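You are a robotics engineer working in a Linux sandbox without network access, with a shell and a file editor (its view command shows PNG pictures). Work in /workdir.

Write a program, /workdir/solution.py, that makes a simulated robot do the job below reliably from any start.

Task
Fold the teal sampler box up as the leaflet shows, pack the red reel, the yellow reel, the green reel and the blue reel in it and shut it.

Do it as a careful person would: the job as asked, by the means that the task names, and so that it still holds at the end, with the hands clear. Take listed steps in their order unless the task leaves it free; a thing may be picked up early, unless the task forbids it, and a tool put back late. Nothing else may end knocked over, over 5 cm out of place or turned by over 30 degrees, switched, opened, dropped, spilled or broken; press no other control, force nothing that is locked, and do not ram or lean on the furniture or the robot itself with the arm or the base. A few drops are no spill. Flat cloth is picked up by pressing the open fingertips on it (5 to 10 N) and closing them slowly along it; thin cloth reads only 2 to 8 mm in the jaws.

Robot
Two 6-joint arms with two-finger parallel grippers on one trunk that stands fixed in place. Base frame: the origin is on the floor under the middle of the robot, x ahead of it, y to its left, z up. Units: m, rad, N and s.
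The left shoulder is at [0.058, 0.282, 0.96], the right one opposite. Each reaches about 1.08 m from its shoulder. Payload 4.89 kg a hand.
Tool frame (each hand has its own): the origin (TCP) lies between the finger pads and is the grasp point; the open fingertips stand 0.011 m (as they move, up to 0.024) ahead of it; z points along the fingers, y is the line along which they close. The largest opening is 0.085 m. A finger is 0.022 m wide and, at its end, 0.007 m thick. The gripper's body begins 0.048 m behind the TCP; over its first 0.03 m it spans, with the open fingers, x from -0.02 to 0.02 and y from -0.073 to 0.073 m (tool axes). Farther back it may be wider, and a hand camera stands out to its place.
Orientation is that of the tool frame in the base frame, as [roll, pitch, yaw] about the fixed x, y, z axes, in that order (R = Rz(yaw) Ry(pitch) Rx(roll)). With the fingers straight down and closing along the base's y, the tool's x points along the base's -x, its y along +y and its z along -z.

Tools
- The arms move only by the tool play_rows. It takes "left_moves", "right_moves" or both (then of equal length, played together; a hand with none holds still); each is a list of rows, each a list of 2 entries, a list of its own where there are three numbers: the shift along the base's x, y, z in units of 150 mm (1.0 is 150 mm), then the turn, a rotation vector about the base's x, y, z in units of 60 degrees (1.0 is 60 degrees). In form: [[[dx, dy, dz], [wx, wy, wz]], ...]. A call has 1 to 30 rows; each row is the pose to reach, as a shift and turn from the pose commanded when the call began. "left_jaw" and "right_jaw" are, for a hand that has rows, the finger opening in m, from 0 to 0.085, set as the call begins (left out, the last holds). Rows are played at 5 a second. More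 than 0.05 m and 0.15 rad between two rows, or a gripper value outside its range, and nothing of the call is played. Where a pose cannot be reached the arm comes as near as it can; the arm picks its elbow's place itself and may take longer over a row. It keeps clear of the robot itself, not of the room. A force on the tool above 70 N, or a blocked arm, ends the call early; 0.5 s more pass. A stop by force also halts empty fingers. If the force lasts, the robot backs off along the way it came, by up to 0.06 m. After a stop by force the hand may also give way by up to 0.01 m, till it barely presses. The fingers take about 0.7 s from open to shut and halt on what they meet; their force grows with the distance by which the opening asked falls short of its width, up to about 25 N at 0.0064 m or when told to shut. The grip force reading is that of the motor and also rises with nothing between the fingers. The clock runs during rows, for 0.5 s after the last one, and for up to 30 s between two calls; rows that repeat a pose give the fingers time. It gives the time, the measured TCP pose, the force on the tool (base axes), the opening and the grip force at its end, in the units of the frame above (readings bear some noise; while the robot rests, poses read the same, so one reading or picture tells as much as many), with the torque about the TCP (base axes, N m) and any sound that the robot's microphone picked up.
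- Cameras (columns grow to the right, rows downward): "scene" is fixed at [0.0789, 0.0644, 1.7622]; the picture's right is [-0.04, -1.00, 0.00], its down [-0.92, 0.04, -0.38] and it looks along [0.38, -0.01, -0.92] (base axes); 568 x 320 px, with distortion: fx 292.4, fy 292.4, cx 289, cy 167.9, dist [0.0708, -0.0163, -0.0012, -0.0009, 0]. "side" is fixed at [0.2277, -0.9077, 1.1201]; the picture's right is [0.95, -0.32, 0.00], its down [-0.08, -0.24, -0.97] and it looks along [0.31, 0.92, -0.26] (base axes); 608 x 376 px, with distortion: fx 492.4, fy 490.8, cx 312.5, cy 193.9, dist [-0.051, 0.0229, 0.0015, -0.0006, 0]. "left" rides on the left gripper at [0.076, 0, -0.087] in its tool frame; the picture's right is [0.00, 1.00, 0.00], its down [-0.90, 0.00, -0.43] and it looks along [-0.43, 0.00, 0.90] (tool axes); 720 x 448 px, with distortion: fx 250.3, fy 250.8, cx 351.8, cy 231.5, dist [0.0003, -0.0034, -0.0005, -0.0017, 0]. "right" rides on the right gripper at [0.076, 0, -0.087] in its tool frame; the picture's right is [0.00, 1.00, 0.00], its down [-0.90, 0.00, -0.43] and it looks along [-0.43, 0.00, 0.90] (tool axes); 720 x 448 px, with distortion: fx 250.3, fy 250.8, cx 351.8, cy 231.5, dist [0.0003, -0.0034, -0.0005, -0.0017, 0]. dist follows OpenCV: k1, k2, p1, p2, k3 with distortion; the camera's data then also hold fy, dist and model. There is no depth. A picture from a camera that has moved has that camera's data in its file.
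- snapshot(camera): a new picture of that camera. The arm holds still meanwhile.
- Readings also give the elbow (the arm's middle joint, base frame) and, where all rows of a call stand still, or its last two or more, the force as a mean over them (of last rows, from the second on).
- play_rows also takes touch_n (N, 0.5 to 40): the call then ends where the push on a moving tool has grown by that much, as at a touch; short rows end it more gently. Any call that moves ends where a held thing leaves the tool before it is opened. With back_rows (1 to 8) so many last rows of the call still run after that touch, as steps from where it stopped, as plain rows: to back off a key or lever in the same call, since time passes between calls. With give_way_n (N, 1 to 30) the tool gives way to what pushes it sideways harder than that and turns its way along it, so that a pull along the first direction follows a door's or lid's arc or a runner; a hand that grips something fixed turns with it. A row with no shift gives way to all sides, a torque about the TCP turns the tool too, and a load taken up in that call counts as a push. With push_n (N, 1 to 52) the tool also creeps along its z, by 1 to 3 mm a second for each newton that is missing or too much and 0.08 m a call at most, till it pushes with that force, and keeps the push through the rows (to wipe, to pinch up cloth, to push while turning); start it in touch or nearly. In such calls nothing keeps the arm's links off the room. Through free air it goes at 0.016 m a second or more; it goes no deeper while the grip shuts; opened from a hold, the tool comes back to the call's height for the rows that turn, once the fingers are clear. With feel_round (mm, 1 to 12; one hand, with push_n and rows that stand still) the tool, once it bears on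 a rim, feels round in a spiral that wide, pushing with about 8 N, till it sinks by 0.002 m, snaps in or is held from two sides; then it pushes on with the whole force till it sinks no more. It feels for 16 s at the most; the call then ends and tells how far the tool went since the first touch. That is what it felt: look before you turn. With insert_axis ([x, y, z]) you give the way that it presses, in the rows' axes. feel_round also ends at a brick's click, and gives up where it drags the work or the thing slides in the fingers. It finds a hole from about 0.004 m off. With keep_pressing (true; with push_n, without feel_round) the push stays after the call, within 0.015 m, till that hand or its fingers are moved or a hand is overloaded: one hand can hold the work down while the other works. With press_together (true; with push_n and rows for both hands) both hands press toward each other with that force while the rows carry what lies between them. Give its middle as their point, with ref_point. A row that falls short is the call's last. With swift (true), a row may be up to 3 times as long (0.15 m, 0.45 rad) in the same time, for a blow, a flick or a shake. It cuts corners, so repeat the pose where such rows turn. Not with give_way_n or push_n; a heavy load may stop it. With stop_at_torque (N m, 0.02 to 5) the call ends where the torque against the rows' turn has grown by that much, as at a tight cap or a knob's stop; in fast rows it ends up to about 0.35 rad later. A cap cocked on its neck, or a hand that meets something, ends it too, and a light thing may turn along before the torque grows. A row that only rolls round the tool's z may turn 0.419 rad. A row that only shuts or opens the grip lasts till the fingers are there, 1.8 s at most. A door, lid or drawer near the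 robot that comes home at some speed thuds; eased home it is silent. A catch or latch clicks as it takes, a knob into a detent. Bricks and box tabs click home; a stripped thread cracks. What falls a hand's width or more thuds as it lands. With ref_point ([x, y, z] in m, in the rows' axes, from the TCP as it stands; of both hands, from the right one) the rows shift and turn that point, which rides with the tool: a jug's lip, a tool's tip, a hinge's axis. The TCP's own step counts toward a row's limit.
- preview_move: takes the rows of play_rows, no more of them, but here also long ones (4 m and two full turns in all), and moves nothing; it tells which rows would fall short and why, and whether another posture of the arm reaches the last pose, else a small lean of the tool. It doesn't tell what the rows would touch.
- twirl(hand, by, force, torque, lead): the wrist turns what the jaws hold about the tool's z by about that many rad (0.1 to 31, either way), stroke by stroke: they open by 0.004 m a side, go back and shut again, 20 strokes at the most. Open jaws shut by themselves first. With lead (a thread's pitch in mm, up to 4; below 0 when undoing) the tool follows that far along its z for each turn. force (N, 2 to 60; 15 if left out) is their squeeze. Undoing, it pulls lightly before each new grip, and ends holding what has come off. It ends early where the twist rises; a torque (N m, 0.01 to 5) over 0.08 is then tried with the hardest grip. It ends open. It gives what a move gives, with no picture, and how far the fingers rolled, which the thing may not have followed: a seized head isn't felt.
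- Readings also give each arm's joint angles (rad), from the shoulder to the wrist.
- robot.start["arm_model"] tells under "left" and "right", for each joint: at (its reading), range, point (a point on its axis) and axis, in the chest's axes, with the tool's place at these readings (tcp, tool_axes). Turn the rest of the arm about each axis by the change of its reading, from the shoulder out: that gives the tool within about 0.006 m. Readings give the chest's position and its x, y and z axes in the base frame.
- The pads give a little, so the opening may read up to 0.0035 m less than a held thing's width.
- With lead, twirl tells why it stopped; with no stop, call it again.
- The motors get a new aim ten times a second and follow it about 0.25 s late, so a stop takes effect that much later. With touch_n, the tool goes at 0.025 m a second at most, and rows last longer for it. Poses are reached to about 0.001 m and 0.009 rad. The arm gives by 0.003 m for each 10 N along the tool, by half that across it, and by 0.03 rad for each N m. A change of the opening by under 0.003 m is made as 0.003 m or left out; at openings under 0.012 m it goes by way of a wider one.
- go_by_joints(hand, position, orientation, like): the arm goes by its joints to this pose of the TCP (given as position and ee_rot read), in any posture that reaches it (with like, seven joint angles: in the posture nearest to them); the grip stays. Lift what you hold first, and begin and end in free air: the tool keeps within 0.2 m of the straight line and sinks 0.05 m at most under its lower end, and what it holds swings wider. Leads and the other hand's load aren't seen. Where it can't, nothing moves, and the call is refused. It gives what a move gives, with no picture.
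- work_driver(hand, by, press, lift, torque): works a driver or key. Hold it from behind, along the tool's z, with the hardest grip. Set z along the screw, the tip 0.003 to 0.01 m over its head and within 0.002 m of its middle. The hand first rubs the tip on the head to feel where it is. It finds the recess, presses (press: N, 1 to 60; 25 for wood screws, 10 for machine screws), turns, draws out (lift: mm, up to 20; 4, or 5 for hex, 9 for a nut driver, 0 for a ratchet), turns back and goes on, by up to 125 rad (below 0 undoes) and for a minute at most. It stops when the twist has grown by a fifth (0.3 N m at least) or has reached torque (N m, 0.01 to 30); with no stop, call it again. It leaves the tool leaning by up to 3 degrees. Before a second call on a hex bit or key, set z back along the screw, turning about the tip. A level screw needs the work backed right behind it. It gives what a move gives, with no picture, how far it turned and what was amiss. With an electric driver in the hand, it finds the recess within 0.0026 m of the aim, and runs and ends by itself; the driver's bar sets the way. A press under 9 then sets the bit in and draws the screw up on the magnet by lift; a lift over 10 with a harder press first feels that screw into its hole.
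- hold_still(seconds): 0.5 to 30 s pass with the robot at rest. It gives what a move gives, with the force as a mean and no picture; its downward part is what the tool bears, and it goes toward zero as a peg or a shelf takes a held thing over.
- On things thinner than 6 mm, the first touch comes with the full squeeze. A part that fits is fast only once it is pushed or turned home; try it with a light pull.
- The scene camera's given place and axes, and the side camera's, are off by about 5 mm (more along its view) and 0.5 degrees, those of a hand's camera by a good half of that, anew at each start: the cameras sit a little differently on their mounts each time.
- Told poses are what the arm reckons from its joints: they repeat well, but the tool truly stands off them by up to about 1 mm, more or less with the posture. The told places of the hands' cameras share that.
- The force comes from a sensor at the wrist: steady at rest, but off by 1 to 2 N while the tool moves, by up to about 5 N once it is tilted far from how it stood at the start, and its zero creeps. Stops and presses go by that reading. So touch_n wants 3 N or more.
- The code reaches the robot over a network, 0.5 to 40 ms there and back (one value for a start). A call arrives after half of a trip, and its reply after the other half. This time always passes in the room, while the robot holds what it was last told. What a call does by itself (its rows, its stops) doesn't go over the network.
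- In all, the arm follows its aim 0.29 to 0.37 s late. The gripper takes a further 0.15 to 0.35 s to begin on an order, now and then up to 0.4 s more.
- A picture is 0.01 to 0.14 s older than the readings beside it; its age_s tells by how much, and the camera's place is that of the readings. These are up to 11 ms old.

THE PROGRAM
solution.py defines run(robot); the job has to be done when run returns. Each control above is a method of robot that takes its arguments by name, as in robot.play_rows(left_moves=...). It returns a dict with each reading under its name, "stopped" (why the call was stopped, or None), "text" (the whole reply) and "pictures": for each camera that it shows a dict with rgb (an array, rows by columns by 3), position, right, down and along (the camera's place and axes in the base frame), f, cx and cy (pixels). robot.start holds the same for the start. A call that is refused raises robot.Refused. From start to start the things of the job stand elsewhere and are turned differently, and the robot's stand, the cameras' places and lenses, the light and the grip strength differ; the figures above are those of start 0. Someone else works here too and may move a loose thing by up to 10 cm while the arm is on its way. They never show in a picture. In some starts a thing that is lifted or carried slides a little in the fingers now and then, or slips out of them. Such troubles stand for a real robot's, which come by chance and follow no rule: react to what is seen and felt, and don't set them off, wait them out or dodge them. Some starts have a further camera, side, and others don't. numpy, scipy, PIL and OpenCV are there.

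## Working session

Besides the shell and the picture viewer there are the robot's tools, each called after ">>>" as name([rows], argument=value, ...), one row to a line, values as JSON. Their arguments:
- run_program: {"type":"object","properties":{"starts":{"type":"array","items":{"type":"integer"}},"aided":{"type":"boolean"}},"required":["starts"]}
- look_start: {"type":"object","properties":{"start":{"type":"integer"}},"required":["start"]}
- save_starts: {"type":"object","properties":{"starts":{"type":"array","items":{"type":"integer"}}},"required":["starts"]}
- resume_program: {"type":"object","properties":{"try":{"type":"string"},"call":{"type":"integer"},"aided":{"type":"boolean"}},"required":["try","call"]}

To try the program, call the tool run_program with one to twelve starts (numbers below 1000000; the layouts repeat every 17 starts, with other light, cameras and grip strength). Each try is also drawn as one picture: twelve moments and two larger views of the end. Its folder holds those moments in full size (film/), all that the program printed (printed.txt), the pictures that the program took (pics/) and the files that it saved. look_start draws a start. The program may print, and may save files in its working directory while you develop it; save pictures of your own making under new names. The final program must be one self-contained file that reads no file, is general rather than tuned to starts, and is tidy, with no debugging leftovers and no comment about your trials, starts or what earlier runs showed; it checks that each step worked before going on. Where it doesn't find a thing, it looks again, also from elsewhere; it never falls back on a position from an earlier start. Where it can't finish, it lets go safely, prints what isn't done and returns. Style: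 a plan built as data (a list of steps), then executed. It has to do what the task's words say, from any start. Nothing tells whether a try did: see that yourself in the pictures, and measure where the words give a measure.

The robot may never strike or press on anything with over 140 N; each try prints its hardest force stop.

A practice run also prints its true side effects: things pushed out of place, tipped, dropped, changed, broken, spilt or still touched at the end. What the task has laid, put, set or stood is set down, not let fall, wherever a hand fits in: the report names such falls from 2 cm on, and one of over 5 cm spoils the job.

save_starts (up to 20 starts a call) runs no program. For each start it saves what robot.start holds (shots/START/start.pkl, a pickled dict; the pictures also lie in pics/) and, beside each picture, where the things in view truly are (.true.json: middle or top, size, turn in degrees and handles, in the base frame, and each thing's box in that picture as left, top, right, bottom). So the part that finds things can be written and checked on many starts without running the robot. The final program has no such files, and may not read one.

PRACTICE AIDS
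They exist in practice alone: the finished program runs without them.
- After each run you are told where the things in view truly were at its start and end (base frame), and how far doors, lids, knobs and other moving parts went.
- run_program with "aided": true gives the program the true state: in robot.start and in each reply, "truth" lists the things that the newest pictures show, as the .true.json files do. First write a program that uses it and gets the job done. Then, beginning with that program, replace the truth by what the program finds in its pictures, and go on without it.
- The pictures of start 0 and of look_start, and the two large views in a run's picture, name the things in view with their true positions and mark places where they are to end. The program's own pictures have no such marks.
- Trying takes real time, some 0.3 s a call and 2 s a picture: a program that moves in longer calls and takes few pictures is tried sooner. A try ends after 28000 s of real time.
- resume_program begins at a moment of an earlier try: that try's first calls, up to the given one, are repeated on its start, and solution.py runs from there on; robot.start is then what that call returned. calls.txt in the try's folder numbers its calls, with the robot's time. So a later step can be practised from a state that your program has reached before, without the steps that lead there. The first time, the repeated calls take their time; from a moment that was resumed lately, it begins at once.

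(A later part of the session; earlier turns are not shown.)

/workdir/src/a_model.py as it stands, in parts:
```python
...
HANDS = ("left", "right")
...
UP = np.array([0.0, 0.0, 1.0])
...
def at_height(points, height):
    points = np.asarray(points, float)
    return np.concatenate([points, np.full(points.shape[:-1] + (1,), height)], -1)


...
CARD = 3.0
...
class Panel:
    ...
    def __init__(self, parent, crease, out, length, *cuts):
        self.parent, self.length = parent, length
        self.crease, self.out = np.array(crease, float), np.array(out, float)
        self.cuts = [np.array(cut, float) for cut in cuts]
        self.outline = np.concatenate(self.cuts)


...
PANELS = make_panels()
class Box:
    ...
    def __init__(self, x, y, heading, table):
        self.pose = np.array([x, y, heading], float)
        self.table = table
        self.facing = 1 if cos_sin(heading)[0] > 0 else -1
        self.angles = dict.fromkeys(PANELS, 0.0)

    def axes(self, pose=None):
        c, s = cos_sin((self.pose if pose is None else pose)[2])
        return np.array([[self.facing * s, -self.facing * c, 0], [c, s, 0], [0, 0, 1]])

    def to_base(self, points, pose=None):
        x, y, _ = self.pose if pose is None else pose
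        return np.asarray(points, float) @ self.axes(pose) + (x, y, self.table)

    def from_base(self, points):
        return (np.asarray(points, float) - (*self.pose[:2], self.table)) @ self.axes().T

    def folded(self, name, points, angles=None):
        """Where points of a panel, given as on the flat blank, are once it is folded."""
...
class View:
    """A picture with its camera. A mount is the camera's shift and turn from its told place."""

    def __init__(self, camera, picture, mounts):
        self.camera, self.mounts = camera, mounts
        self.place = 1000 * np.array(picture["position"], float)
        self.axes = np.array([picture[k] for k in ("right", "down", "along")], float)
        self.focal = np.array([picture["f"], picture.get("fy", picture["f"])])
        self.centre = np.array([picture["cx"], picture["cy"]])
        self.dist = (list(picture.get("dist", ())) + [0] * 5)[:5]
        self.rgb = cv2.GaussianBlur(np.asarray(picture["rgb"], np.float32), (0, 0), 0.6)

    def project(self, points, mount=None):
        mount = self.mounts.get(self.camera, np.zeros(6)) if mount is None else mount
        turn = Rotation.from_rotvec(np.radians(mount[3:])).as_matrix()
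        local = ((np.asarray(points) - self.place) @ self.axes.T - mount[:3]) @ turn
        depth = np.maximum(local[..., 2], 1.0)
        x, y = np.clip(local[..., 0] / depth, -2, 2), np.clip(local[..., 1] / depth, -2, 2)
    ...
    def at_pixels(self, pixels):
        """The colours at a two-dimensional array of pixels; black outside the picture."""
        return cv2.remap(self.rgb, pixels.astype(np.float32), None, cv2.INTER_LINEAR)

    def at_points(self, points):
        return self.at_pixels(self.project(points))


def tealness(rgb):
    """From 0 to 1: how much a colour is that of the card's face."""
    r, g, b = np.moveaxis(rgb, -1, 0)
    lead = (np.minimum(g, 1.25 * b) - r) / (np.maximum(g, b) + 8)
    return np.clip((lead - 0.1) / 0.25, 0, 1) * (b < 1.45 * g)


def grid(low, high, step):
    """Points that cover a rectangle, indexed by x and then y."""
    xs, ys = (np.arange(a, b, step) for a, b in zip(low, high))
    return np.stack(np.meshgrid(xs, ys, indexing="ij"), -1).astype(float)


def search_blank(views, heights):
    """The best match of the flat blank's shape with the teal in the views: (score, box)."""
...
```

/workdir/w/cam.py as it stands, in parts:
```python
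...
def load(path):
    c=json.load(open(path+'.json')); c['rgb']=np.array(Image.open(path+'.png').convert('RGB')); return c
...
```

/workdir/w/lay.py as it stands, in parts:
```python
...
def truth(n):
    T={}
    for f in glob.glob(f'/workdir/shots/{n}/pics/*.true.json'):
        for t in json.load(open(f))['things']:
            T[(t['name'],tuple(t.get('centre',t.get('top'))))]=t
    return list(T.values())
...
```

>>> run_program(starts=[2,7,9,12,13,14], aided=true)

```text
start 2: the program crashed; ended at 6 s after 6 calls; force stops 0; side effects: none; picture: runs/028_start2/film.png
truly, at the start (base frame, m): teal sampler box middle [0.567, -0.058, 0.746], turned -103.0 degrees; red reel middle [0.443, 0.15, 0.761], turned 85.0 degrees; teal sampler box inside top [0.569, -0.059, 0.748], turned -103.0 degrees; yellow reel middle [0.531, 0.153, 0.761], turned -93.0 degrees; green reel middle [0.602, 0.156, 0.761], turned -94.0 degrees; blue reel middle [0.683, 0.106, 0.761], turned -100.0 degrees; teal sampler box right back ear middle [0.635, -0.181, 0.746], turned to 0.0 degrees (shut 90.0, open 0.0); teal sampler box back wall middle [0.659, -0.08, 0.746], turned to -0.0 degrees (shut 90.0, open 0.0); teal sampler box right lid wing middle [0.727, -0.192, 0.746], turned to 0.0 degrees (shut 90.0, open 0.0); teal sampler box lid middle [0.746, -0.1, 0.746], turned to 0.0 degrees (shut 90.0, open 0.0); teal sampler box right side middle [0.544, -0.16, 0.746], turned to 0.0 degrees (shut 90.0, open 0.0); teal sampler box lid flap middle [0.828, -0.119, 0.746], turned to 0.0 degrees (shut 90.0, open 0.0); end board middle [0.48, 0.21, 0.765], turned 0.0 degrees; teal sampler box left back ear middle [0.682, 0.022, 0.746], turned to 0.0 degrees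 (shut 90.0, open 0.0); teal sampler box left lid wing middle [0.77, -0.009, 0.746], turned to 0.0 degrees (shut 90.0, open 0.0); teal sampler box left side middle [0.591, 0.043, 0.746], turned to 0.0 degrees (shut 90.0, open 0.0)
truly, at the end (base frame, m): teal sampler box middle [0.567, -0.058, 0.746], turned -103.0 degrees; red reel middle [0.443, 0.15, 0.761], turned 85.0 degrees; teal sampler box inside top [0.569, -0.059, 0.748], turned -103.0 degrees; yellow reel middle [0.531, 0.153, 0.761], turned -93.0 degrees; green reel middle [0.602, 0.156, 0.761], turned -94.0 degrees; blue reel middle [0.683, 0.106, 0.761], turned -100.0 degrees; teal sampler box left side middle [0.591, 0.043, 0.746], turned to 0.0 degrees (shut 90.0, open 0.0); teal sampler box right side middle [0.544, -0.16, 0.746], turned to 0.0 degrees (shut 90.0, open 0.0); teal sampler box right back ear middle [0.635, -0.181, 0.746], turned to 0.0 degrees (shut 90.0, open 0.0); teal sampler box left back ear middle [0.682, 0.022, 0.746], turned to 0.0 degrees (shut 90.0, open 0.0); teal sampler box back wall middle [0.659, -0.08, 0.746], turned to -0.0 degrees (shut 90.0, open 0.0); teal sampler box left front ear middle [0.496, 0.065, 0.746], turned to -0.0 degrees (shut 90.0, open 0.0); teal sampler box front wall middle [0.475, -0.037, 0.746], turned to -0.0 degrees (shut 90.0, open 0.0); teal sampler box right lid wing middle [0.727, -0.192, 0.746], turned to 0.0 degrees (shut 90.0, open 0.0); teal sampler box right front ear middle [0.45, -0.138, 0.746], turned to -0.0 degrees (shut 90.0, open 0.0); teal sampler box wall top middle [0.45, -0.031, 0.746], turned to -0.0 degrees (shut 90.0, open 0.0)
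truly, parts that move: teal sampler box right back ear turns from 90 (shut) to 0 (open) degrees: 0 at the start, 0 to 0 on the way, 0 at the end; teal sampler box back wall turns from 90 (shut) to 0 (open) degrees: -0 at the start, -0 to -0 on the way, -0 at the end; teal sampler box right lid wing turns from 90 (shut) to 0 (open) degrees: 0 at the start, 0 to 0 on the way, 0 at the end; teal sampler box lid turns from 90 (shut) to 0 (open) degrees: 0 at the start, 0 to 0 on the way, 0 at the end; teal sampler box right side turns from 90 (shut) to 0 (open) degrees: 0 at the start, 0 to 0 on the way, 0 at the end; teal sampler box lid flap turns from 90 (shut) to 0 (open) degrees: 0 at the start, 0 to 0 on the way, 0 at the end; teal sampler box left back ear turns from 90 (shut) to 0 (open) degrees: 0 at the start, 0 to 0 on the way, 0 at the end; teal sampler box left lid wing turns from 90 (shut) to 0 (open) degrees: 0 at the start, 0 to 0 on the way, 0 at the end
Traceback (most recent call last):
  File "solution.py", line 287, in run
    print([(A.tcp(h)[0]-A.aim[h][0]).round(1) for h in HANDS],r['time_s'],r['pictures'][h].keys())
                                                              ~^^^^^^^^^^
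KeyError: 'time_s'

start 7: the program crashed; ended at 6 s after 6 calls; force stops 0; side effects: none; picture: runs/028_start7/film.png
truly, at the start (base frame, m): teal sampler box middle [0.526, -0.167, 0.746], turned 70.0 degrees; red reel middle [0.286, 0.053, 0.761], turned -97.0 degrees; teal sampler box inside top [0.524, -0.167, 0.748], turned 70.0 degrees; yellow reel middle [0.355, 0.057, 0.761], turned -86.0 degrees; green reel middle [0.456, 0.023, 0.761], turned -82.0 degrees; blue reel middle [0.546, 0.002, 0.761], turned 173.0 degrees; corner post middle [0.57, 0.185, 0.768], turned -90.0 degrees; corner post middle [0.57, 0.235, 0.768], turned -90.0 degrees; corner post middle [0.57, 0.285, 0.768], turned -90.0 degrees; side rail middle [0.62, 0.26, 0.753], turned -90.0 degrees; side rail middle [0.668, 0.26, 0.753], turned -90.0 degrees; end board middle [0.515, 0.11, 0.765], turned 0.0 degrees; corner post middle [0.57, 0.335, 0.768], turned -90.0 degrees; teal sampler box left front ear middle [0.581, -0.298, 0.746], turned to -0.0 degrees (shut 90.0, open 0.0); show tray leaflet middle [0.804, 0.375, 0.884], turned -90.0 degrees; teal sampler box wall top middle [0.639, -0.208, 0.746], turned to -0.0 degrees (shut 90.0, open 0.0)
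truly, at the end (base frame, m): teal sampler box middle [0.526, -0.167, 0.746], turned 70.0 degrees; red reel middle [0.286, 0.053, 0.761], turned -97.0 degrees; teal sampler box inside top [0.524, -0.167, 0.748], turned 70.0 degrees; yellow reel middle [0.355, 0.057, 0.761], turned -86.0 degrees; green reel middle [0.456, 0.023, 0.761], turned -82.0 degrees; blue reel middle [0.546, 0.002, 0.761], turned 173.0 degrees; teal sampler box right back ear middle [0.474, -0.038, 0.746], turned to 0.0 degrees (shut 90.0, open 0.0); teal sampler box left back ear middle [0.402, -0.233, 0.746], turned to 0.0 degrees (shut 90.0, open 0.0); teal sampler box left side middle [0.49, -0.265, 0.746], turned to 0.0 degrees (shut 90.0, open 0.0); teal sampler box back wall middle [0.437, -0.135, 0.746], turned to -0.0 degrees (shut 90.0, open 0.0); teal sampler box right lid wing middle [0.383, -0.015, 0.746], turned to 0.0 degrees (shut 90.0, open 0.0); teal sampler box lid middle [0.354, -0.105, 0.746], turned to 0.0 degrees (shut 90.0, open 0.0); teal sampler box right side middle [0.562, -0.069, 0.746], turned to 0.0 degrees (shut 90.0, open 0.0); teal sampler box left lid wing middle [0.319, -0.192, 0.746], turned to 0.0 degrees (shut 90.0, open 0.0); teal sampler box left front ear middle [0.581, -0.298, 0.746], turned to -0.0 degrees (shut 90.0, open 0.0); end board middle [0.515, 0.11, 0.765], turned 0.0 degrees
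truly, parts that move: teal sampler box left front ear turns from 90 (shut) to 0 (open) degrees: -0 at the start, -0 to -0 on the way, -0 at the end; teal sampler box wall top turns from 90 (shut) to 0 (open) degrees: -0 at the start, -0 to -0 on the way, -0 at the end; teal sampler box left side turns from 90 (shut) to 0 (open) degrees: 0 at the start, 0 to 0 on the way, 0 at the end; teal sampler box right back ear turns from 90 (shut) to 0 (open) degrees: 0 at the start, 0 to 0 on the way, 0 at the end; teal sampler box right side turns from 90 (shut) to 0 (open) degrees: 0 at the start, 0 to 0 on the way, 0 at the end; teal sampler box left back ear turns from 90 (shut) to 0 (open) degrees: 0 at the start, 0 to 0 on the way, 0 at the end; teal sampler box right lid wing turns from 90 (shut) to 0 (open) degrees: 0 at the start, 0 to 0 on the way, 0 at the end; teal sampler box back wall turns from 90 (shut) to 0 (open) degrees: -0 at the start, -0 to -0 on the way, -0 at the end
Traceback (most recent call last):
  File "solution.py", line 287, in run
    print([(A.tcp(h)[0]-A.aim[h][0]).round(1) for h in HANDS],r['time_s'],r['pictures'][h].keys())
                                                              ~^^^^^^^^^^
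KeyError: 'time_s'

start 9: the program crashed; ended at 6 s after 6 calls; force stops 0; side effects: none; picture: runs/028_start9/film.png
truly, at the start (base frame, m): teal sampler box middle [0.548, -0.012, 0.746], turned -120.0 degrees; red reel middle [0.414, 0.178, 0.761], turned 62.0 degrees; teal sampler box inside top [0.55, -0.013, 0.748], turned -120.0 degrees; yellow reel middle [0.529, 0.198, 0.761], turned -78.0 degrees; green reel middle [0.594, 0.179, 0.761], turned -94.0 degrees; blue reel middle [0.73, 0.126, 0.761], turned 140.0 degrees; teal sampler box right lid wing middle [0.662, -0.187, 0.746], turned to 0.0 degrees (shut 90.0, open 0.0); teal sampler box right back ear middle [0.577, -0.149, 0.746], turned to 0.0 degrees (shut 90.0, open 0.0); show tray middle [0.541, 0.41, 0.757], turned -90.0 degrees; teal sampler box lid middle [0.707, -0.104, 0.746], turned to -0.0 degrees (shut 90.0, open 0.0); teal sampler box back wall middle [0.63, -0.059, 0.746], turned to -0.0 degrees (shut 90.0, open 0.0); teal sampler box right side middle [0.496, -0.102, 0.746], turned to 0.0 degrees (shut 90.0, open 0.0); teal sampler box lid flap middle [0.78, -0.146, 0.746], turned to 0.0 degrees (shut 90.0, open 0.0); corner post middle [0.72, 0.435, 0.768], turned -90.0 degrees; corner post middle [0.72, 0.385, 0.768], turned -90.0 degrees; corner post middle [0.72, 0.485, 0.768], turned -90.0 degrees
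truly, at the end (base frame, m): teal sampler box middle [0.548, -0.012, 0.746], turned -120.0 degrees; red reel middle [0.414, 0.178, 0.761], turned 62.0 degrees; teal sampler box inside top [0.55, -0.013, 0.748], turned -120.0 degrees; yellow reel middle [0.529, 0.198, 0.761], turned -78.0 degrees; green reel middle [0.594, 0.179, 0.761], turned -94.0 degrees; blue reel middle [0.73, 0.126, 0.761], turned 140.0 degrees; teal sampler box right back ear middle [0.577, -0.149, 0.746], turned to 0.0 degrees (shut 90.0, open 0.0); teal sampler box left side middle [0.601, 0.078, 0.746], turned to 0.0 degrees (shut 90.0, open 0.0); teal sampler box back wall middle [0.63, -0.059, 0.746], turned to -0.0 degrees (shut 90.0, open 0.0); teal sampler box right side middle [0.496, -0.102, 0.746], turned to 0.0 degrees (shut 90.0, open 0.0); teal sampler box left front ear middle [0.517, 0.127, 0.746], turned to -0.0 degrees (shut 90.0, open 0.0); teal sampler box left back ear middle [0.681, 0.031, 0.746], turned to 0.0 degrees (shut 90.0, open 0.0); teal sampler box right lid wing middle [0.662, -0.187, 0.746], turned to 0.0 degrees (shut 90.0, open 0.0); teal sampler box front wall middle [0.467, 0.035, 0.746], turned to -0.0 degrees (shut 90.0, open 0.0); teal sampler box lid middle [0.707, -0.104, 0.746], turned to -0.0 degrees (shut 90.0, open 0.0); teal sampler box wall top middle [0.444, 0.048, 0.746], turned to -0.0 degrees (shut 90.0, open 0.0)
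truly, parts that move: teal sampler box right lid wing turns from 90 (shut) to 0 (open) degrees: 0 at the start, 0 to 0 on the way, 0 at the end; teal sampler box right back ear turns from 90 (shut) to 0 (open) degrees: 0 at the start, 0 to 0 on the way, 0 at the end; teal sampler box lid turns from 90 (shut) to 0 (open) degrees: -0 at the start, -0 to -0 on the way, -0 at the end; teal sampler box back wall turns from 90 (shut) to 0 (open) degrees: -0 at the start, -0 to -0 on the way, -0 at the end; teal sampler box right side turns from 90 (shut) to 0 (open) degrees: 0 at the start, 0 to 0 on the way, 0 at the end; teal sampler box lid flap turns from 90 (shut) to 0 (open) degrees: 0 at the start, 0 to 0 on the way, 0 at the end; teal sampler box left side turns from 90 (shut) to 0 (open) degrees: 0 at the start, 0 to 0 on the way, 0 at the end; teal sampler box left back ear turns from 90 (shut) to 0 (open) degrees: 0 at the start, 0 to 0 on the way, 0 at the end
Traceback (most recent call last):
  File "solution.py", line 287, in run
    print([(A.tcp(h)[0]-A.aim[h][0]).round(1) for h in HANDS],r['time_s'],r['pictures'][h].keys())
                                                              ~^^^^^^^^^^
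KeyError: 'time_s'

start 12: the program crashed; ended at 6 s after 6 calls; force stops 0; side effects: none; picture: runs/028_start12/film.png
truly, at the start (base frame, m): teal sampler box middle [0.344, -0.108, 0.746], turned -102.0 degrees; red reel middle [0.245, 0.096, 0.761], turned 162.0 degrees; teal sampler box inside top [0.346, -0.108, 0.748], turned -102.0 degrees; yellow reel middle [0.359, 0.107, 0.761], turned 148.0 degrees; green reel middle [0.464, 0.103, 0.761], turned -115.0 degrees; blue reel middle [0.595, 0.073, 0.761], turned -103.0 degrees; corner post middle [0.57, 0.235, 0.768], turned -90.0 degrees; corner post middle [0.57, 0.285, 0.768], turned -90.0 degrees; end board middle [0.515, 0.16, 0.765], turned 0.0 degrees; side rail middle [0.62, 0.31, 0.753], turned -90.0 degrees; corner post middle [0.57, 0.335, 0.768], turned -90.0 degrees; side rail middle [0.668, 0.31, 0.753], turned -90.0 degrees; teal sampler box lid flap middle [0.606, -0.164, 0.746], turned to 0.0 degrees (shut 90.0, open 0.0); teal sampler box right lid wing middle [0.506, -0.239, 0.746], turned to 0.0 degrees (shut 90.0, open 0.0); corner post middle [0.57, 0.385, 0.768], turned -90.0 degrees; teal sampler box lid middle [0.523, -0.146, 0.746], turned to -0.0 degrees (shut 90.0, open 0.0)
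truly, at the end (base frame, m): teal sampler box middle [0.344, -0.108, 0.746], turned -102.0 degrees; red reel middle [0.245, 0.096, 0.761], turned 162.0 degrees; teal sampler box inside top [0.346, -0.108, 0.748], turned -102.0 degrees; yellow reel middle [0.359, 0.107, 0.761], turned 148.0 degrees; green reel middle [0.464, 0.103, 0.761], turned -115.0 degrees; blue reel middle [0.595, 0.073, 0.761], turned -103.0 degrees; teal sampler box left side middle [0.366, -0.006, 0.746], turned to 0.0 degrees (shut 90.0, open 0.0); teal sampler box right back ear middle [0.414, -0.229, 0.746], turned to 0.0 degrees (shut 90.0, open 0.0); teal sampler box right side middle [0.322, -0.21, 0.746], turned to 0.0 degrees (shut 90.0, open 0.0); teal sampler box left back ear middle [0.458, -0.026, 0.746], turned to 0.0 degrees (shut 90.0, open 0.0); teal sampler box back wall middle [0.436, -0.128, 0.746], turned to -0.0 degrees (shut 90.0, open 0.0); teal sampler box left front ear middle [0.271, 0.014, 0.746], turned to -0.0 degrees (shut 90.0, open 0.0); teal sampler box right lid wing middle [0.506, -0.239, 0.746], turned to 0.0 degrees (shut 90.0, open 0.0); teal sampler box front wall middle [0.252, -0.088, 0.746], turned to -0.0 degrees (shut 90.0, open 0.0); teal sampler box lid middle [0.523, -0.146, 0.746], turned to -0.0 degrees (shut 90.0, open 0.0); teal sampler box right front ear middle [0.228, -0.189, 0.746], turned to -0.0 degrees (shut 90.0, open 0.0)
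truly, parts that move: teal sampler box lid flap turns from 90 (shut) to 0 (open) degrees: 0 at the start, 0 to 0 on the way, 0 at the end; teal sampler box right lid wing turns from 90 (shut) to 0 (open) degrees: 0 at the start, 0 to 0 on the way, 0 at the end; teal sampler box lid turns from 90 (shut) to 0 (open) degrees: -0 at the start, -0 to -0 on the way, -0 at the end; teal sampler box right back ear turns from 90 (shut) to 0 (open) degrees: 0 at the start, 0 to 0 on the way, 0 at the end; teal sampler box left back ear turns from 90 (shut) to 0 (open) degrees: 0 at the start, 0 to 0 on the way, 0 at the end; teal sampler box left side turns from 90 (shut) to 0 (open) degrees: 0 at the start, 0 to 0 on the way, 0 at the end; teal sampler box right side turns from 90 (shut) to 0 (open) degrees: 0 at the start, 0 to 0 on the way, 0 at the end; teal sampler box back wall turns from 90 (shut) to 0 (open) degrees: -0 at the start, -0 to -0 on the way, -0 at the end
Traceback (most recent call last):
  File "solution.py", line 287, in run
    print([(A.tcp(h)[0]-A.aim[h][0]).round(1) for h in HANDS],r['time_s'],r['pictures'][h].keys())
                                                              ~^^^^^^^^^^
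KeyError: 'time_s'

start 13: the program crashed; ended at 6 s after 6 calls; force stops 0; side effects: none; picture: runs/028_start13/film.png
truly, at the start (base frame, m): teal sampler box middle [0.446, -0.078, 0.746], turned -107.0 degrees; red reel middle [0.291, 0.062, 0.761], turned 123.0 degrees; teal sampler box inside top [0.448, -0.079, 0.748], turned -107.0 degrees; yellow reel middle [0.416, 0.085, 0.761], turned 101.0 degrees; green reel middle [0.504, 0.095, 0.761], turned -108.0 degrees; blue reel middle [0.6, 0.058, 0.761], turned -113.0 degrees; corner post middle [0.62, 0.235, 0.768], turned -90.0 degrees; corner post middle [0.62, 0.285, 0.768], turned -90.0 degrees; end board middle [0.565, 0.16, 0.765], turned 0.0 degrees; corner post middle [0.62, 0.335, 0.768], turned -90.0 degrees; side rail middle [0.67, 0.31, 0.753], turned -90.0 degrees; corner post middle [0.62, 0.385, 0.768], turned -90.0 degrees; show tray middle [0.441, 0.31, 0.757], turned -90.0 degrees; light switch rocker middle [0.936, -0.2, 1.143], turned to 7.0 degrees (shut -7.0, open 7.0); teal sampler box right lid wing middle [0.597, -0.222, 0.746], turned to 0.0 degrees (shut 90.0, open 0.0); side rail middle [0.718, 0.31, 0.753], turned -90.0 degrees
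truly, at the end (base frame, m): teal sampler box middle [0.446, -0.078, 0.746], turned -107.0 degrees; red reel middle [0.291, 0.062, 0.761], turned 123.0 degrees; teal sampler box inside top [0.448, -0.079, 0.748], turned -107.0 degrees; yellow reel middle [0.416, 0.085, 0.761], turned 101.0 degrees; green reel middle [0.504, 0.095, 0.761], turned -108.0 degrees; blue reel middle [0.6, 0.058, 0.761], turned -113.0 degrees; teal sampler box left side middle [0.476, 0.021, 0.746], turned to -0.0 degrees (shut 90.0, open 0.0); teal sampler box right back ear middle [0.505, -0.205, 0.746], turned to 0.0 degrees (shut 90.0, open 0.0); teal sampler box right side middle [0.416, -0.178, 0.746], turned to 0.0 degrees (shut 90.0, open 0.0); teal sampler box left back ear middle [0.566, -0.006, 0.746], turned to 0.0 degrees (shut 90.0, open 0.0); teal sampler box back wall middle [0.536, -0.106, 0.746], turned to -0.0 degrees (shut 90.0, open 0.0); teal sampler box left front ear middle [0.384, 0.05, 0.746], turned to -0.0 degrees (shut 90.0, open 0.0); teal sampler box right lid wing middle [0.597, -0.222, 0.746], turned to 0.0 degrees (shut 90.0, open 0.0); teal sampler box front wall middle [0.356, -0.051, 0.746], turned to -0.0 degrees (shut 90.0, open 0.0); teal sampler box wall top middle [0.331, -0.043, 0.746], turned to 0.0 degrees (shut 90.0, open 0.0); teal sampler box lid middle [0.621, -0.132, 0.746], turned to -0.0 degrees (shut 90.0, open 0.0)
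truly, parts that move: light switch rocker turns from -7 (shut) to 7 (open) degrees: 7 at the start, 7 to 7 on the way, 7 at the end; teal sampler box right lid wing turns from 90 (shut) to 0 (open) degrees: 0 at the start, 0 to 0 on the way, 0 at the end; teal sampler box right back ear turns from 90 (shut) to 0 (open) degrees: 0 at the start, 0 to 0 on the way, 0 at the end; teal sampler box left side turns from 90 (shut) to 0 (open) degrees: -0 at the start, -0 to -0 on the way, -0 at the end; teal sampler box left back ear turns from 90 (shut) to 0 (open) degrees: 0 at the start, 0 to 0 on the way, 0 at the end; teal sampler box right side turns from 90 (shut) to 0 (open) degrees: 0 at the start, 0 to 0 on the way, 0 at the end; teal sampler box back wall turns from 90 (shut) to 0 (open) degrees: -0 at the start, -0 to -0 on the way, -0 at the end; teal sampler box left front ear turns from 90 (shut) to 0 (open) degrees: -0 at the start, -0 to -0 on the way, -0 at the end
Traceback (most recent call last):
  File "solution.py", line 287, in run
    print([(A.tcp(h)[0]-A.aim[h][0]).round(1) for h in HANDS],r['time_s'],r['pictures'][h].keys())
                                                              ~^^^^^^^^^^
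KeyError: 'time_s'

start 14: the program crashed; ended at 6 s after 6 calls; force stops 0; side effects: none; picture: runs/028_start14/film.png
truly, at the start (base frame, m): teal sampler box middle [0.426, -0.18, 0.746], turned -106.0 degrees; red reel middle [0.295, 0.013, 0.761], turned -83.0 degrees; teal sampler box inside top [0.427, -0.181, 0.748], turned -106.0 degrees; yellow reel middle [0.382, 0.003, 0.761], turned 134.0 degrees; green reel middle [0.614, -0.004, 0.761], turned -55.0 degrees; blue reel middle [0.461, 0.001, 0.761], turned -80.0 degrees; teal sampler box right lid wing middle [0.579, -0.321, 0.746], turned to 0.0 degrees (shut 90.0, open 0.0); teal sampler box right back ear middle [0.488, -0.306, 0.746], turned to 0.0 degrees (shut 90.0, open 0.0); teal sampler box lid middle [0.602, -0.23, 0.746], turned to 0.0 degrees (shut 90.0, open 0.0); teal sampler box back wall middle [0.516, -0.206, 0.746], turned to -0.0 degrees (shut 90.0, open 0.0); teal sampler box right side middle [0.397, -0.281, 0.746], turned to 0.0 degrees (shut 90.0, open 0.0); teal sampler box lid flap middle [0.683, -0.253, 0.746], turned to 0.0 degrees (shut 90.0, open 0.0); corner post middle [0.57, 0.185, 0.768], turned -90.0 degrees; corner post middle [0.57, 0.235, 0.768], turned -90.0 degrees; corner post middle [0.57, 0.135, 0.768], turned -90.0 degrees; corner post middle [0.57, 0.285, 0.768], turned -90.0 degrees
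truly, at the end (base frame, m): teal sampler box middle [0.426, -0.18, 0.746], turned -106.0 degrees; red reel middle [0.295, 0.013, 0.761], turned -83.0 degrees; teal sampler box inside top [0.427, -0.181, 0.748], turned -106.0 degrees; yellow reel middle [0.382, 0.003, 0.761], turned 134.0 degrees; green reel middle [0.614, -0.004, 0.761], turned -55.0 degrees; blue reel middle [0.461, 0.001, 0.761], turned -80.0 degrees; teal sampler box left side middle [0.454, -0.08, 0.746], turned to 0.0 degrees (shut 90.0, open 0.0); teal sampler box right back ear middle [0.488, -0.306, 0.746], turned to 0.0 degrees (shut 90.0, open 0.0); teal sampler box right side middle [0.397, -0.281, 0.746], turned to 0.0 degrees (shut 90.0, open 0.0); teal sampler box left back ear middle [0.544, -0.106, 0.746], turned to 0.0 degrees (shut 90.0, open 0.0); teal sampler box back wall middle [0.516, -0.206, 0.746], turned to -0.0 degrees (shut 90.0, open 0.0); teal sampler box left front ear middle [0.361, -0.054, 0.746], turned to -0.0 degrees (shut 90.0, open 0.0); teal sampler box front wall middle [0.335, -0.155, 0.746], turned to -0.0 degrees (shut 90.0, open 0.0); teal sampler box right lid wing middle [0.579, -0.321, 0.746], turned to 0.0 degrees (shut 90.0, open 0.0); teal sampler box wall top middle [0.31, -0.148, 0.746], turned to -0.0 degrees (shut 90.0, open 0.0); teal sampler box right front ear middle [0.304, -0.254, 0.746], turned to -0.0 degrees (shut 90.0, open 0.0)
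truly, parts that move: teal sampler box right lid wing turns from 90 (shut) to 0 (open) degrees: 0 at the start, 0 to 0 on the way, 0 at the end; teal sampler box right back ear turns from 90 (shut) to 0 (open) degrees: 0 at the start, 0 to 0 on the way, 0 at the end; teal sampler box lid turns from 90 (shut) to 0 (open) degrees: 0 at the start, 0 to 0 on the way, 0 at the end; teal sampler box back wall turns from 90 (shut) to 0 (open) degrees: -0 at the start, -0 to -0 on the way, -0 at the end; teal sampler box right side turns from 90 (shut) to 0 (open) degrees: 0 at the start, 0 to 0 on the way, 0 at the end; teal sampler box lid flap turns from 90 (shut) to 0 (open) degrees: 0 at the start, 0 to 0 on the way, 0 at the end; teal sampler box left side turns from 90 (shut) to 0 (open) degrees: 0 at the start, 0 to 0 on the way, 0 at the end; teal sampler box left back ear turns from 90 (shut) to 0 (open) degrees: 0 at the start, 0 to 0 on the way, 0 at the end
Traceback (most recent call last):
  File "solution.py", line 287, in run
    print([(A.tcp(h)[0]-A.aim[h][0]).round(1) for h in HANDS],r['time_s'],r['pictures'][h].keys())
                                                              ~^^^^^^^^^^
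KeyError: 'time_s'
```

```bash
cd /workdir; ls -la --time-style=full-iso runs/0{28,29,30,31,32,33}*/film.png
```

```text
-rw-r--r-- 1 agent agent 1089348 1970-01-01 00:00:00.000000000 +0000 runs/028_start12/film.png
-rw-r--r-- 1 agent agent 1146577 1970-01-01 00:00:00.000000000 +0000 runs/028_start13/film.png
-rw-r--r-- 1 agent agent 1112621 1970-01-01 00:00:00.000000000 +0000 runs/028_start14/film.png
-rw-r--r-- 1 agent agent 1170414 1970-01-01 00:00:00.000000000 +0000 runs/028_start2/film.png
-rw-r--r-- 1 agent agent 1097665 1970-01-01 00:00:00.000000000 +0000 runs/028_start7/film.png
-rw-r--r-- 1 agent agent 1146585 1970-01-01 00:00:00.000000000 +0000 runs/028_start9/film.pngls: cannot access 'runs/029*/film.png': No such file or directory
ls: cannot access 'runs/030*/film.png': No such file or directory
ls: cannot access 'runs/031*/film.png': No such file or directory
ls: cannot access 'runs/032*/film.png': No such file or directory
ls: cannot access 'runs/033*/film.png': No such file or directory
```

```bash
cd /workdir
ls runs/028_start2/pics; python3 - <<'EOF'
import glob,numpy as np,cv2
from PIL import Image
rows=[]
for n in (7,12,14):
    fs=sorted(f for f in glob.glob(f'runs/028_start{n}/pics/*.png') if '/000_' not in f)
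    rows.append(np.hstack([cv2.resize(np.array(Image.open(f).convert('RGB'))[::-1,::-1],(500,311),interpolation=cv2.INTER_AREA) for f in fs[1:]]))
Image.fromarray(np.vstack(rows)).save('w/a.png')
EOF
```

```text
000_left.json
000_left.png
000_right.json
000_right.png
000_scene.json
000_scene.png
000_side.json
000_side.png
002_left.json
002_left.png
003_right.json
003_right.png
006_left.json
006_left.png
007_right.json
007_right.png
```

View /workdir/w/a.png

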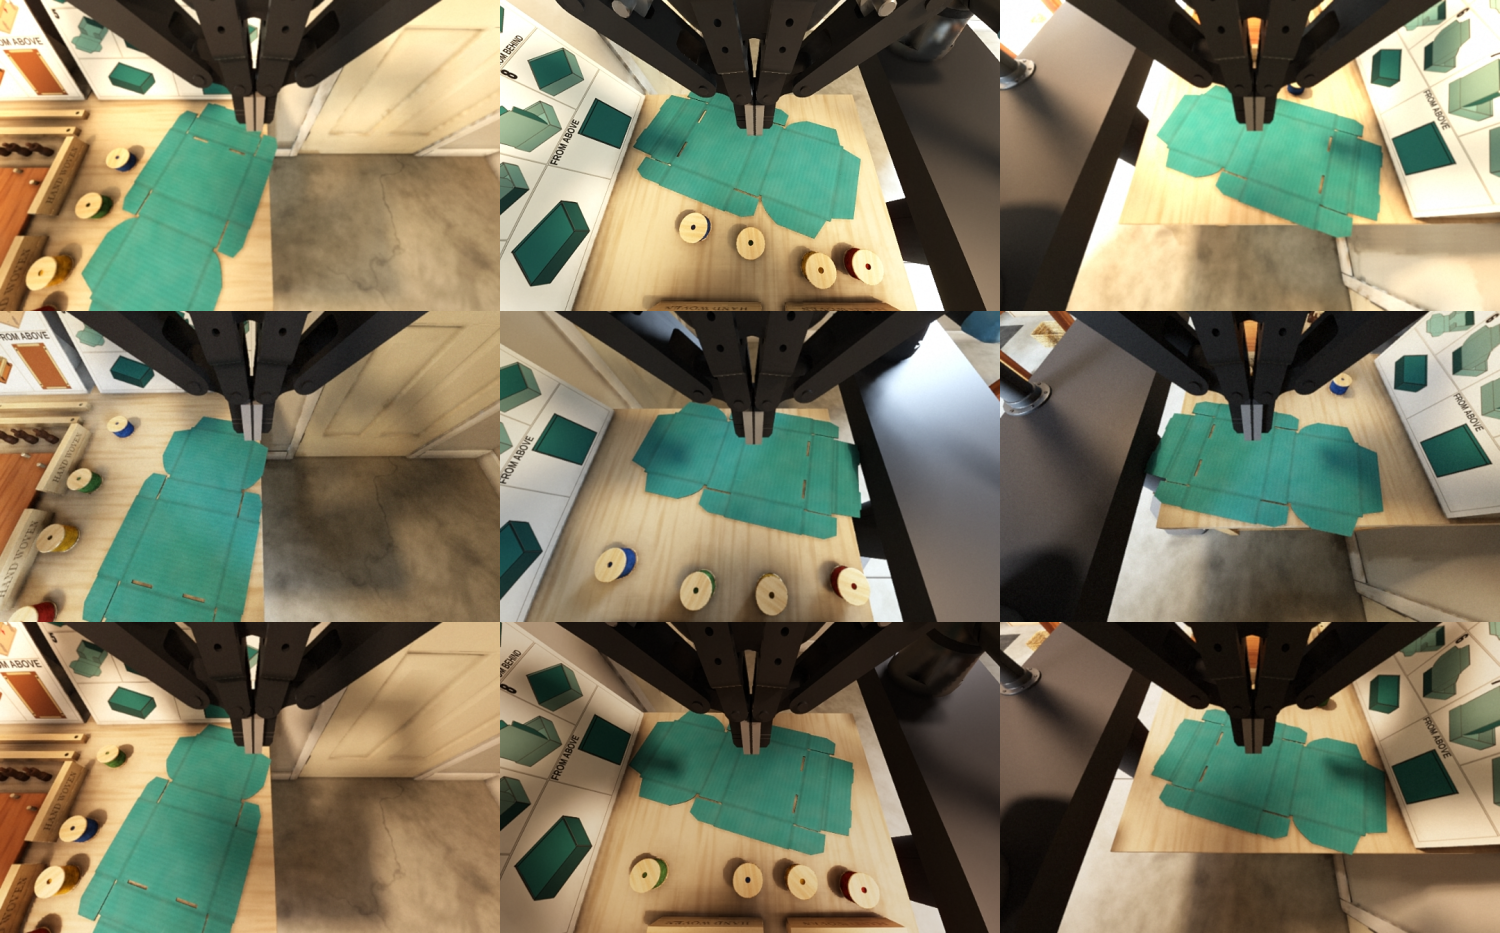

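```bash
cd /workdir; python3 - <<'EOF'
s=open('src/a_model.py').read()
s=s.replace('''    def __init__(self, camera, picture, mounts):''','''    def __init__(self, camera, picture, mounts, opening=0):''')
s=s.replace('''(0, 0), 0.6)
''','''(0, 0), 0.6)
        if camera in HANDS:
            rows, columns = np.indices(self.rgb.shape[:2])
            aside = np.abs(columns - self.centre[0]) / self.focal[0] - opening / 240
            below = (rows - self.centre[1]) / self.focal[1]
            self.rgb[(below > 0.06) & (aside < 0.12) | (below > 0.13 + 0.62 * np.maximum(aside, 0))] = 0
''')
s=s.replace('''"""A picture with its camera. A mount is the camera's shift and turn from its told place."""''','''"""A picture with its camera, a hand's own fingers blacked out.

    A mount is the shift and turn of a camera from its told place, in its own axes.
    """''')
open('src/a_model.py','w').write(s)
EOF
cat > src/b_see.py <<'EOF'


def cut_points(name, spacing=4):
    """Points along a panel's cut edges on the flat blank, and the way out of the panel at each."""
    panel, points, outward = PANELS[name], [], []
    for cut in panel.cuts:
        for a, b in zip(cut, cut[1:]):
            length = np.linalg.norm(b - a)
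            way = (b - a) / length
            normal = np.array([way[1], -way[0]])
            normal *= np.sign(normal @ (a - panel.outline.mean(0)))
            for distance in np.arange(3, length - 2.9, spacing):
                points.append(a + way * distance)
                outward.append(normal)
    return np.reshape(points, (-1, 2)), np.reshape(outward, (-1, 2))


CUTS = {name: cut_points(name) for name in PANELS}


def face_edge(box, view, name, angles=None):
    """The cut edge of that face of a panel which the view sees: points and ways out, in box axes."""
    points, outward = CUTS[name]
    middle = at_height(points, CARD / 2)
    middle, above, beyond = box.folded(name, np.stack([middle, middle + UP, middle + at_height(outward, 0)]), angles)
    normal = above - middle
    seen_side = np.sign(np.sum((box.from_base(view.place) - middle) * normal, -1, keepdims=True))
    return middle + normal * seen_side * CARD / 2, beyond - middle


def match_edges(box, view, names, reach):
    """Pair points on the panels' edges with the pixels, within reach mm, where the teal ends."""
    points, outward = map(np.concatenate, zip(*(face_edge(box, view, name) for name in names)))
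    pixels = view.project(box.to_base(points))
    across = view.project(box.to_base(points + outward)) - pixels
    lengthwise = np.concatenate([np.diff(box.folded(name, np.stack(
        [at_height(CUTS[name][0], 0), at_height(CUTS[name][0] + CUTS[name][1][:, ::-1] * (1, -1), 0)])), axis=0)[0]
        for name in names])
    along = view.project(box.to_base(points + lengthwise)) - pixels
    normal = along[:, ::-1] * (1, -1) / (np.linalg.norm(along, axis=1, keepdims=True) + 1e-9)
    spread = np.sum(normal * across, 1)
    normal *= np.sign(spread)[:, None]
    scale = np.linalg.norm(along, axis=1)
    span = np.maximum(2.5, reach * np.abs(spread))
    offsets = np.arange(-np.ceil(span.max()) - 3, np.ceil(span.max()) + 3.1, 0.5)
    colours = view.at_pixels(pixels[:, None] + offsets[:, None] * normal[:, None])
    teal, lead = tealness(colours), colours @ np.array([-1, 0.5, 0.5])
    drop = lead[:, 2:-6] - lead[:, 6:-2]
    offsets = offsets[4:-4]
    likely = ((teal[:, :-8] > 0.6) & (teal[:, 8:] < 0.4) & (colours[:, 8:].max(-1) > 30)
              & (np.abs(offsets) <= span[:, None]))
    best = np.clip(np.argmax(drop * likely, 1), 1, len(offsets) - 2)
    each = np.arange(len(points))
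    before, peak, after = (drop[each, best + k] for k in (-1, 0, 1))
    found = offsets[best] + 0.25 * np.clip((after - before) / np.maximum(2 * peak - before - after, 1e-3), -2, 2)
    good = likely[each, best] & (peak > 6) & (np.abs(spread) > 0.15 * scale)
    return points[good], (pixels + found[:, None] * normal)[good], normal[good]


def fit_box(box, views, names, reaches=(6, 2.5, 1), mounts=False, table=False):
    """Move the box, and if asked the cameras' mounts and the table's height, onto the edges seen.

    Gives how many edge points agree with the result across u and across v.
    """
    known = views[0].mounts
    for reach in reaches:
        matches = [match_edges(box, view, names, reach) for view in views]
        start = np.concatenate([box.pose, [0]] + [known[hand] for hand in HANDS if mounts])

        def misses(x):
            lift = UP * x[3] * table
            trial = dict(zip(HANDS, x[4:].reshape(-1, 6)))
            return np.concatenate([
                np.sum((view.project(box.to_base(points, x[:3]) + lift, trial.get(view.camera)) - pixels) * normal, 1)
                for view, (points, pixels, normal) in zip(views, matches)])

        def cost(x):
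            width = max(0.5, reach / 3)
            miss = misses(x)
            soft = np.sign(miss) * width * np.sqrt(np.log1p((miss / width) ** 2))
            return np.concatenate([soft, 0.05 * (x - start)[:4], (x[4:].reshape(-1, 2, 3) / [[3], [0.3]]).ravel()])

        x = start + least_squares(lambda change: cost(start + change), 0 * start, method="lm", max_nfev=300).x
        agreeing = np.abs(misses(x)) < 1
        box.pose, box.table = x[:3], box.table + x[3] * table
        known.update(zip(HANDS, x[4:].reshape(-1, 6)))
    shifted = [np.abs(misses(np.concatenate([x[:2] + axis[:2], x[2:3], [0], x[4:]]))
                      - misses(np.concatenate([x[:3], [0], x[4:]]))) for axis in box.axes()[:2]]
    return np.sum(agreeing & (shifted[0] > shifted[1])), np.sum(agreeing & (shifted[0] <= shifted[1]))
EOF
cat > w/util.py <<'EOF'
import sys,glob,json,os,time,pickle,numpy as np
sys.path[:0]=['/workdir/w']
from PIL import Image
from lay import truth,D
exec(''.join(open(f).read() for f in sorted(glob.glob('/workdir/src/*.py'))))
np.set_printoptions(precision=2,suppress=True,linewidth=200)
def pic(f):
    c=json.load(open(f[:-4]+'.json')); c['rgb']=np.array(Image.open(f).convert('RGB')); return c
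def survey(d):
    M={h:np.zeros(6) for h in HANDS}
    fs=sorted(f for f in glob.glob(d+'/pics/*.png') if '/000_' not in f)[:4]
    V=[View(f[:-4].split('_')[-1],pic(f),M) for f in fs]
    S=View('scene',pic(d+'/pics/000_scene.png'),M)
    return M,V,S
FLAT=[n for n in PANELS if len(CUTS[n][0])]
EOF
cat > w/t2.py <<'EOF'
from util import *
acc=[]
for n in (2,7,9,12,13,14):
    M,V,S=survey(f'runs/028_start{n}'); t=time.time()
    sc0,b0=search_blank([S],range(600,901,50))
    sc,b=search_blank(V,range(660,841,12)); h0=b.table
    k=fit_box(b,V,[x for x in FLAT if x not in('front wall','back wall')],(14,8,4,2,1),True,True)
    T=[x for x in truth(n) if x['name']=='teal sampler box'][0]
    print(n,b0.table,'%.2f'%sc,h0,k,(b.pose-[T['centre'][0]*1000,T['centre'][1]*1000,(T['yaw']+90)%360]),'%.1f'%b.table,M['left'],M['right'],'%.1fs'%(time.time()-t))
    G=at_height(grid((-140,-180),(140,300),0.25),3)
    for v in V[2:]:
        im=v.at_points(b.to_base(G)); 
        if (b.from_base(v.place)[0]<0): im=im[::-1]
        acc.append(im[560:])
acc=np.array(acc); wt=(acc.max(-1,keepdims=True)>30); im=((acc*wt).sum(0)/np.maximum(wt.sum(0),1)).astype(np.uint8).copy()
for p in PANELS.values():
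    for c in p.cuts:
        for q in c: cv2.circle(im,(int((q[1]+180)*4),int(q[0]*4)),2,(255,0,0),-1)
Image.fromarray(im).save('w/a.png')
EOF
python3 w/t2.py
```

```text
2 700 0.89 732 (np.int64(607), np.int64(313)) [-0.72 -0.14 -0.05] 740.7 [ 3.2  -1.75 -1.61  0.09 -0.18 -0.09] [-1.77 -0.19  0.72  0.03  0.32  0.19] 3.1s
7 700 0.88 744 (np.int64(616), np.int64(319)) [-0.04 -0.81  0.29] 744.2 [-0.11  3.23 -2.43  0.23  0.09 -0.29] [-0.67 -1.11  3.38 -0.17  0.28 -0.26] 2.5s
9 700 0.87 744 (np.int64(611), np.int64(295)) [-0.97  0.9  -0.6 ] 741.0 [ 4.92 -1.97  3.    0.27 -0.12  0.49] [-0.9  -2.84 -5.4   0.16 -0.16  0.22] 2.8s
12 700 0.89 744 (np.int64(583), np.int64(295)) [ 0.    0.48 -0.42] 748.3 [ 0.18  2.98 -1.28  0.14 -0.15  0.13] [-1.28  0.1   2.73 -0.12 -0.17  0.6 ] 2.6s
13 700 0.89 744 (np.int64(599), np.int64(315)) [-0.95 -0.12 -0.36] 743.5 [ 0.67 -2.29  1.88 -0.05 -0.29  0.26] [-1.56  0.98 -2.58  0.03 -0.05  0.29] 3.3s
14 700 0.90 744 (np.int64(603), np.int64(311)) [-0.57  0.15  0.15] 747.1 [-1.16  1.79 -3.27  0.22 -0.27 -0.2 ] [-1.01  2.42  5.12  0.13 -0.08 -0.02] 3.5s
```

View /workdir/w/a.png

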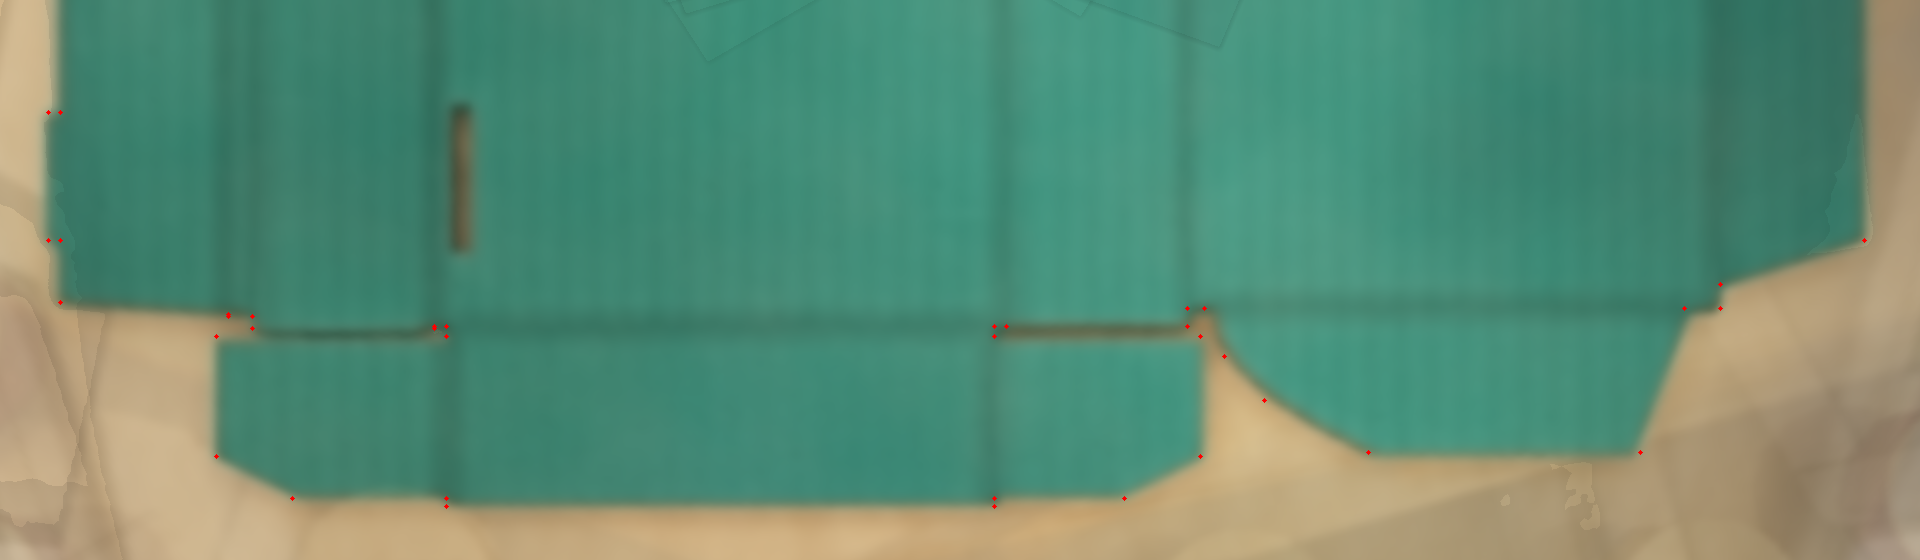

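```bash
cd /workdir; cat > w/t3.py <<'EOF'
from util import *
R={}; fits={}
for n in (2,7,9,12,13,14):
    M,V,S=survey(f'runs/028_start{n}')
    sc,b=search_blank(V,[745])
    k=fit_box(b,V,[x for x in FLAT if x not in('front wall','back wall')],(14,6,2,1),True,False)
    fits[n]=(b.pose,M)
    T=[x for x in truth(n) if x['name']=='teal sampler box'][0]
    print(n,b.from_base(np.array(T['centre'])*1000)[:2],k)
    for v in V:
        for nm in FLAT:
            p,px,nr=match_edges(b,v,[nm],3.5)
            for q,a,c in zip(p,px,nr):
                i=np.argmin(np.linalg.norm(CUTS[nm][0]-q[:2],axis=1)); o=at_height(CUTS[nm][1][i],0)
                p0=v.project(b.to_base(q)); d=(a-p0)@c/((v.project(b.to_base(q+o))-p0)@c)
                R.setdefault(nm.replace('left ','').replace('right ',''),{}).setdefault(i,[]).append(d)
pickle.dump(fits,open('w/fits.pkl','wb'))
for nm,r in R.items(): print(nm,' '.join('%.1f'%np.median(r[i]) for i in sorted(r)))
EOF
python3 w/t3.py
```

```text
2 [-0.29  0.69] (np.int64(607), np.int64(313))
7 [-0.78  0.23] (np.int64(615), np.int64(318))
9 [0.28 1.29] (np.int64(609), np.int64(295))
12 [0.46 0.07] (np.int64(582), np.int64(293))
13 [-0.4   0.88] (np.int64(599), np.int64(316))
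14 [-0.01  0.6 ] (np.int64(603), np.int64(312))
front wall -0.7 0.1 -0.0 -0.0 0.1 -1.0 0.0 -0.1 -0.3 -0.2 0.0 -0.2 -0.0 -0.2 0.1 0.0 -0.1 -0.2 -0.2
wall top -1.0 -0.6
inner wall -0.4 -0.2 -0.1 0.0 -0.0 -0.0 -0.1 -0.1 -0.0 -0.0 0.2 0.3 0.5 0.4 0.5 0.5 0.6 0.4 0.4 0.3 0.7 0.4 0.3 0.4 0.4 0.4 0.6 0.4 0.4 0.4 0.6 0.6 0.6 0.4 0.6 0.5 0.6 0.6 0.7 0.7 1.0 0.6 0.6 -0.0 -0.0 0.1 0.0 0.1 0.1 0.0 0.0 -0.0 -0.1
back wall -0.7 -0.7 -0.7 -0.7 -0.8 -0.7 -0.7 -0.8 -0.8 -0.8 -1.1 -0.9 -0.7 -0.7 -0.7 -0.8 -0.8 -0.8 -0.8 -0.8
flap 0.7 0.5 0.3 0.5 0.3 0.4 0.2 0.0 -0.1 0.0 0.0 0.0 0.0 0.1 0.0 0.1 0.1 0.1 0.1 0.0 -0.0 0.1 -0.0 -0.1 -0.1 -0.1 -0.2 -0.1 -0.2 -0.1 -0.2 -0.2 -0.2 -0.2 -0.2 -0.1 -0.2 -0.1 0.1 0.3 0.3 0.5 0.5 0.5 0.6
side -0.4 -0.3 -0.3 -0.3 -0.2 -0.2 -0.2 -0.3 -0.3 -0.3 -0.3 -0.3 -0.3 -0.3 -0.3 -0.3 -0.3 -0.3 -0.2 -0.3 -0.3 -0.2 -0.3 -0.3 -0.3 -0.3 -0.3 -0.3 -0.3 -0.3 -0.3 -0.3 -0.4
front ear -0.1 -0.2 -0.2 -0.1 -0.1 -0.1 -0.1 -0.1 -0.2 -0.3 -0.0 0.1 0.3 0.3 0.3 0.2 0.3 0.2 0.1 0.0
back ear -0.1 -0.2 -0.1 -0.2 -0.2 -0.2 -0.2 -0.3 -0.0 0.1 0.1 0.4 0.4 0.5 0.5 0.4 0.5 0.3
wing -1.5 -1.3 -1.3 -1.3 -1.7 -1.7 -1.2 -0.7 -0.4 -0.3 -0.3 0.5 0.6 0.6 0.5 0.6 0.6 0.6 0.5 0.5 0.5 0.5 0.5 0.5 0.5 0.5 0.4 -0.9 -0.7 -0.4 0.0 0.3 0.6 0.8 1.1
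```

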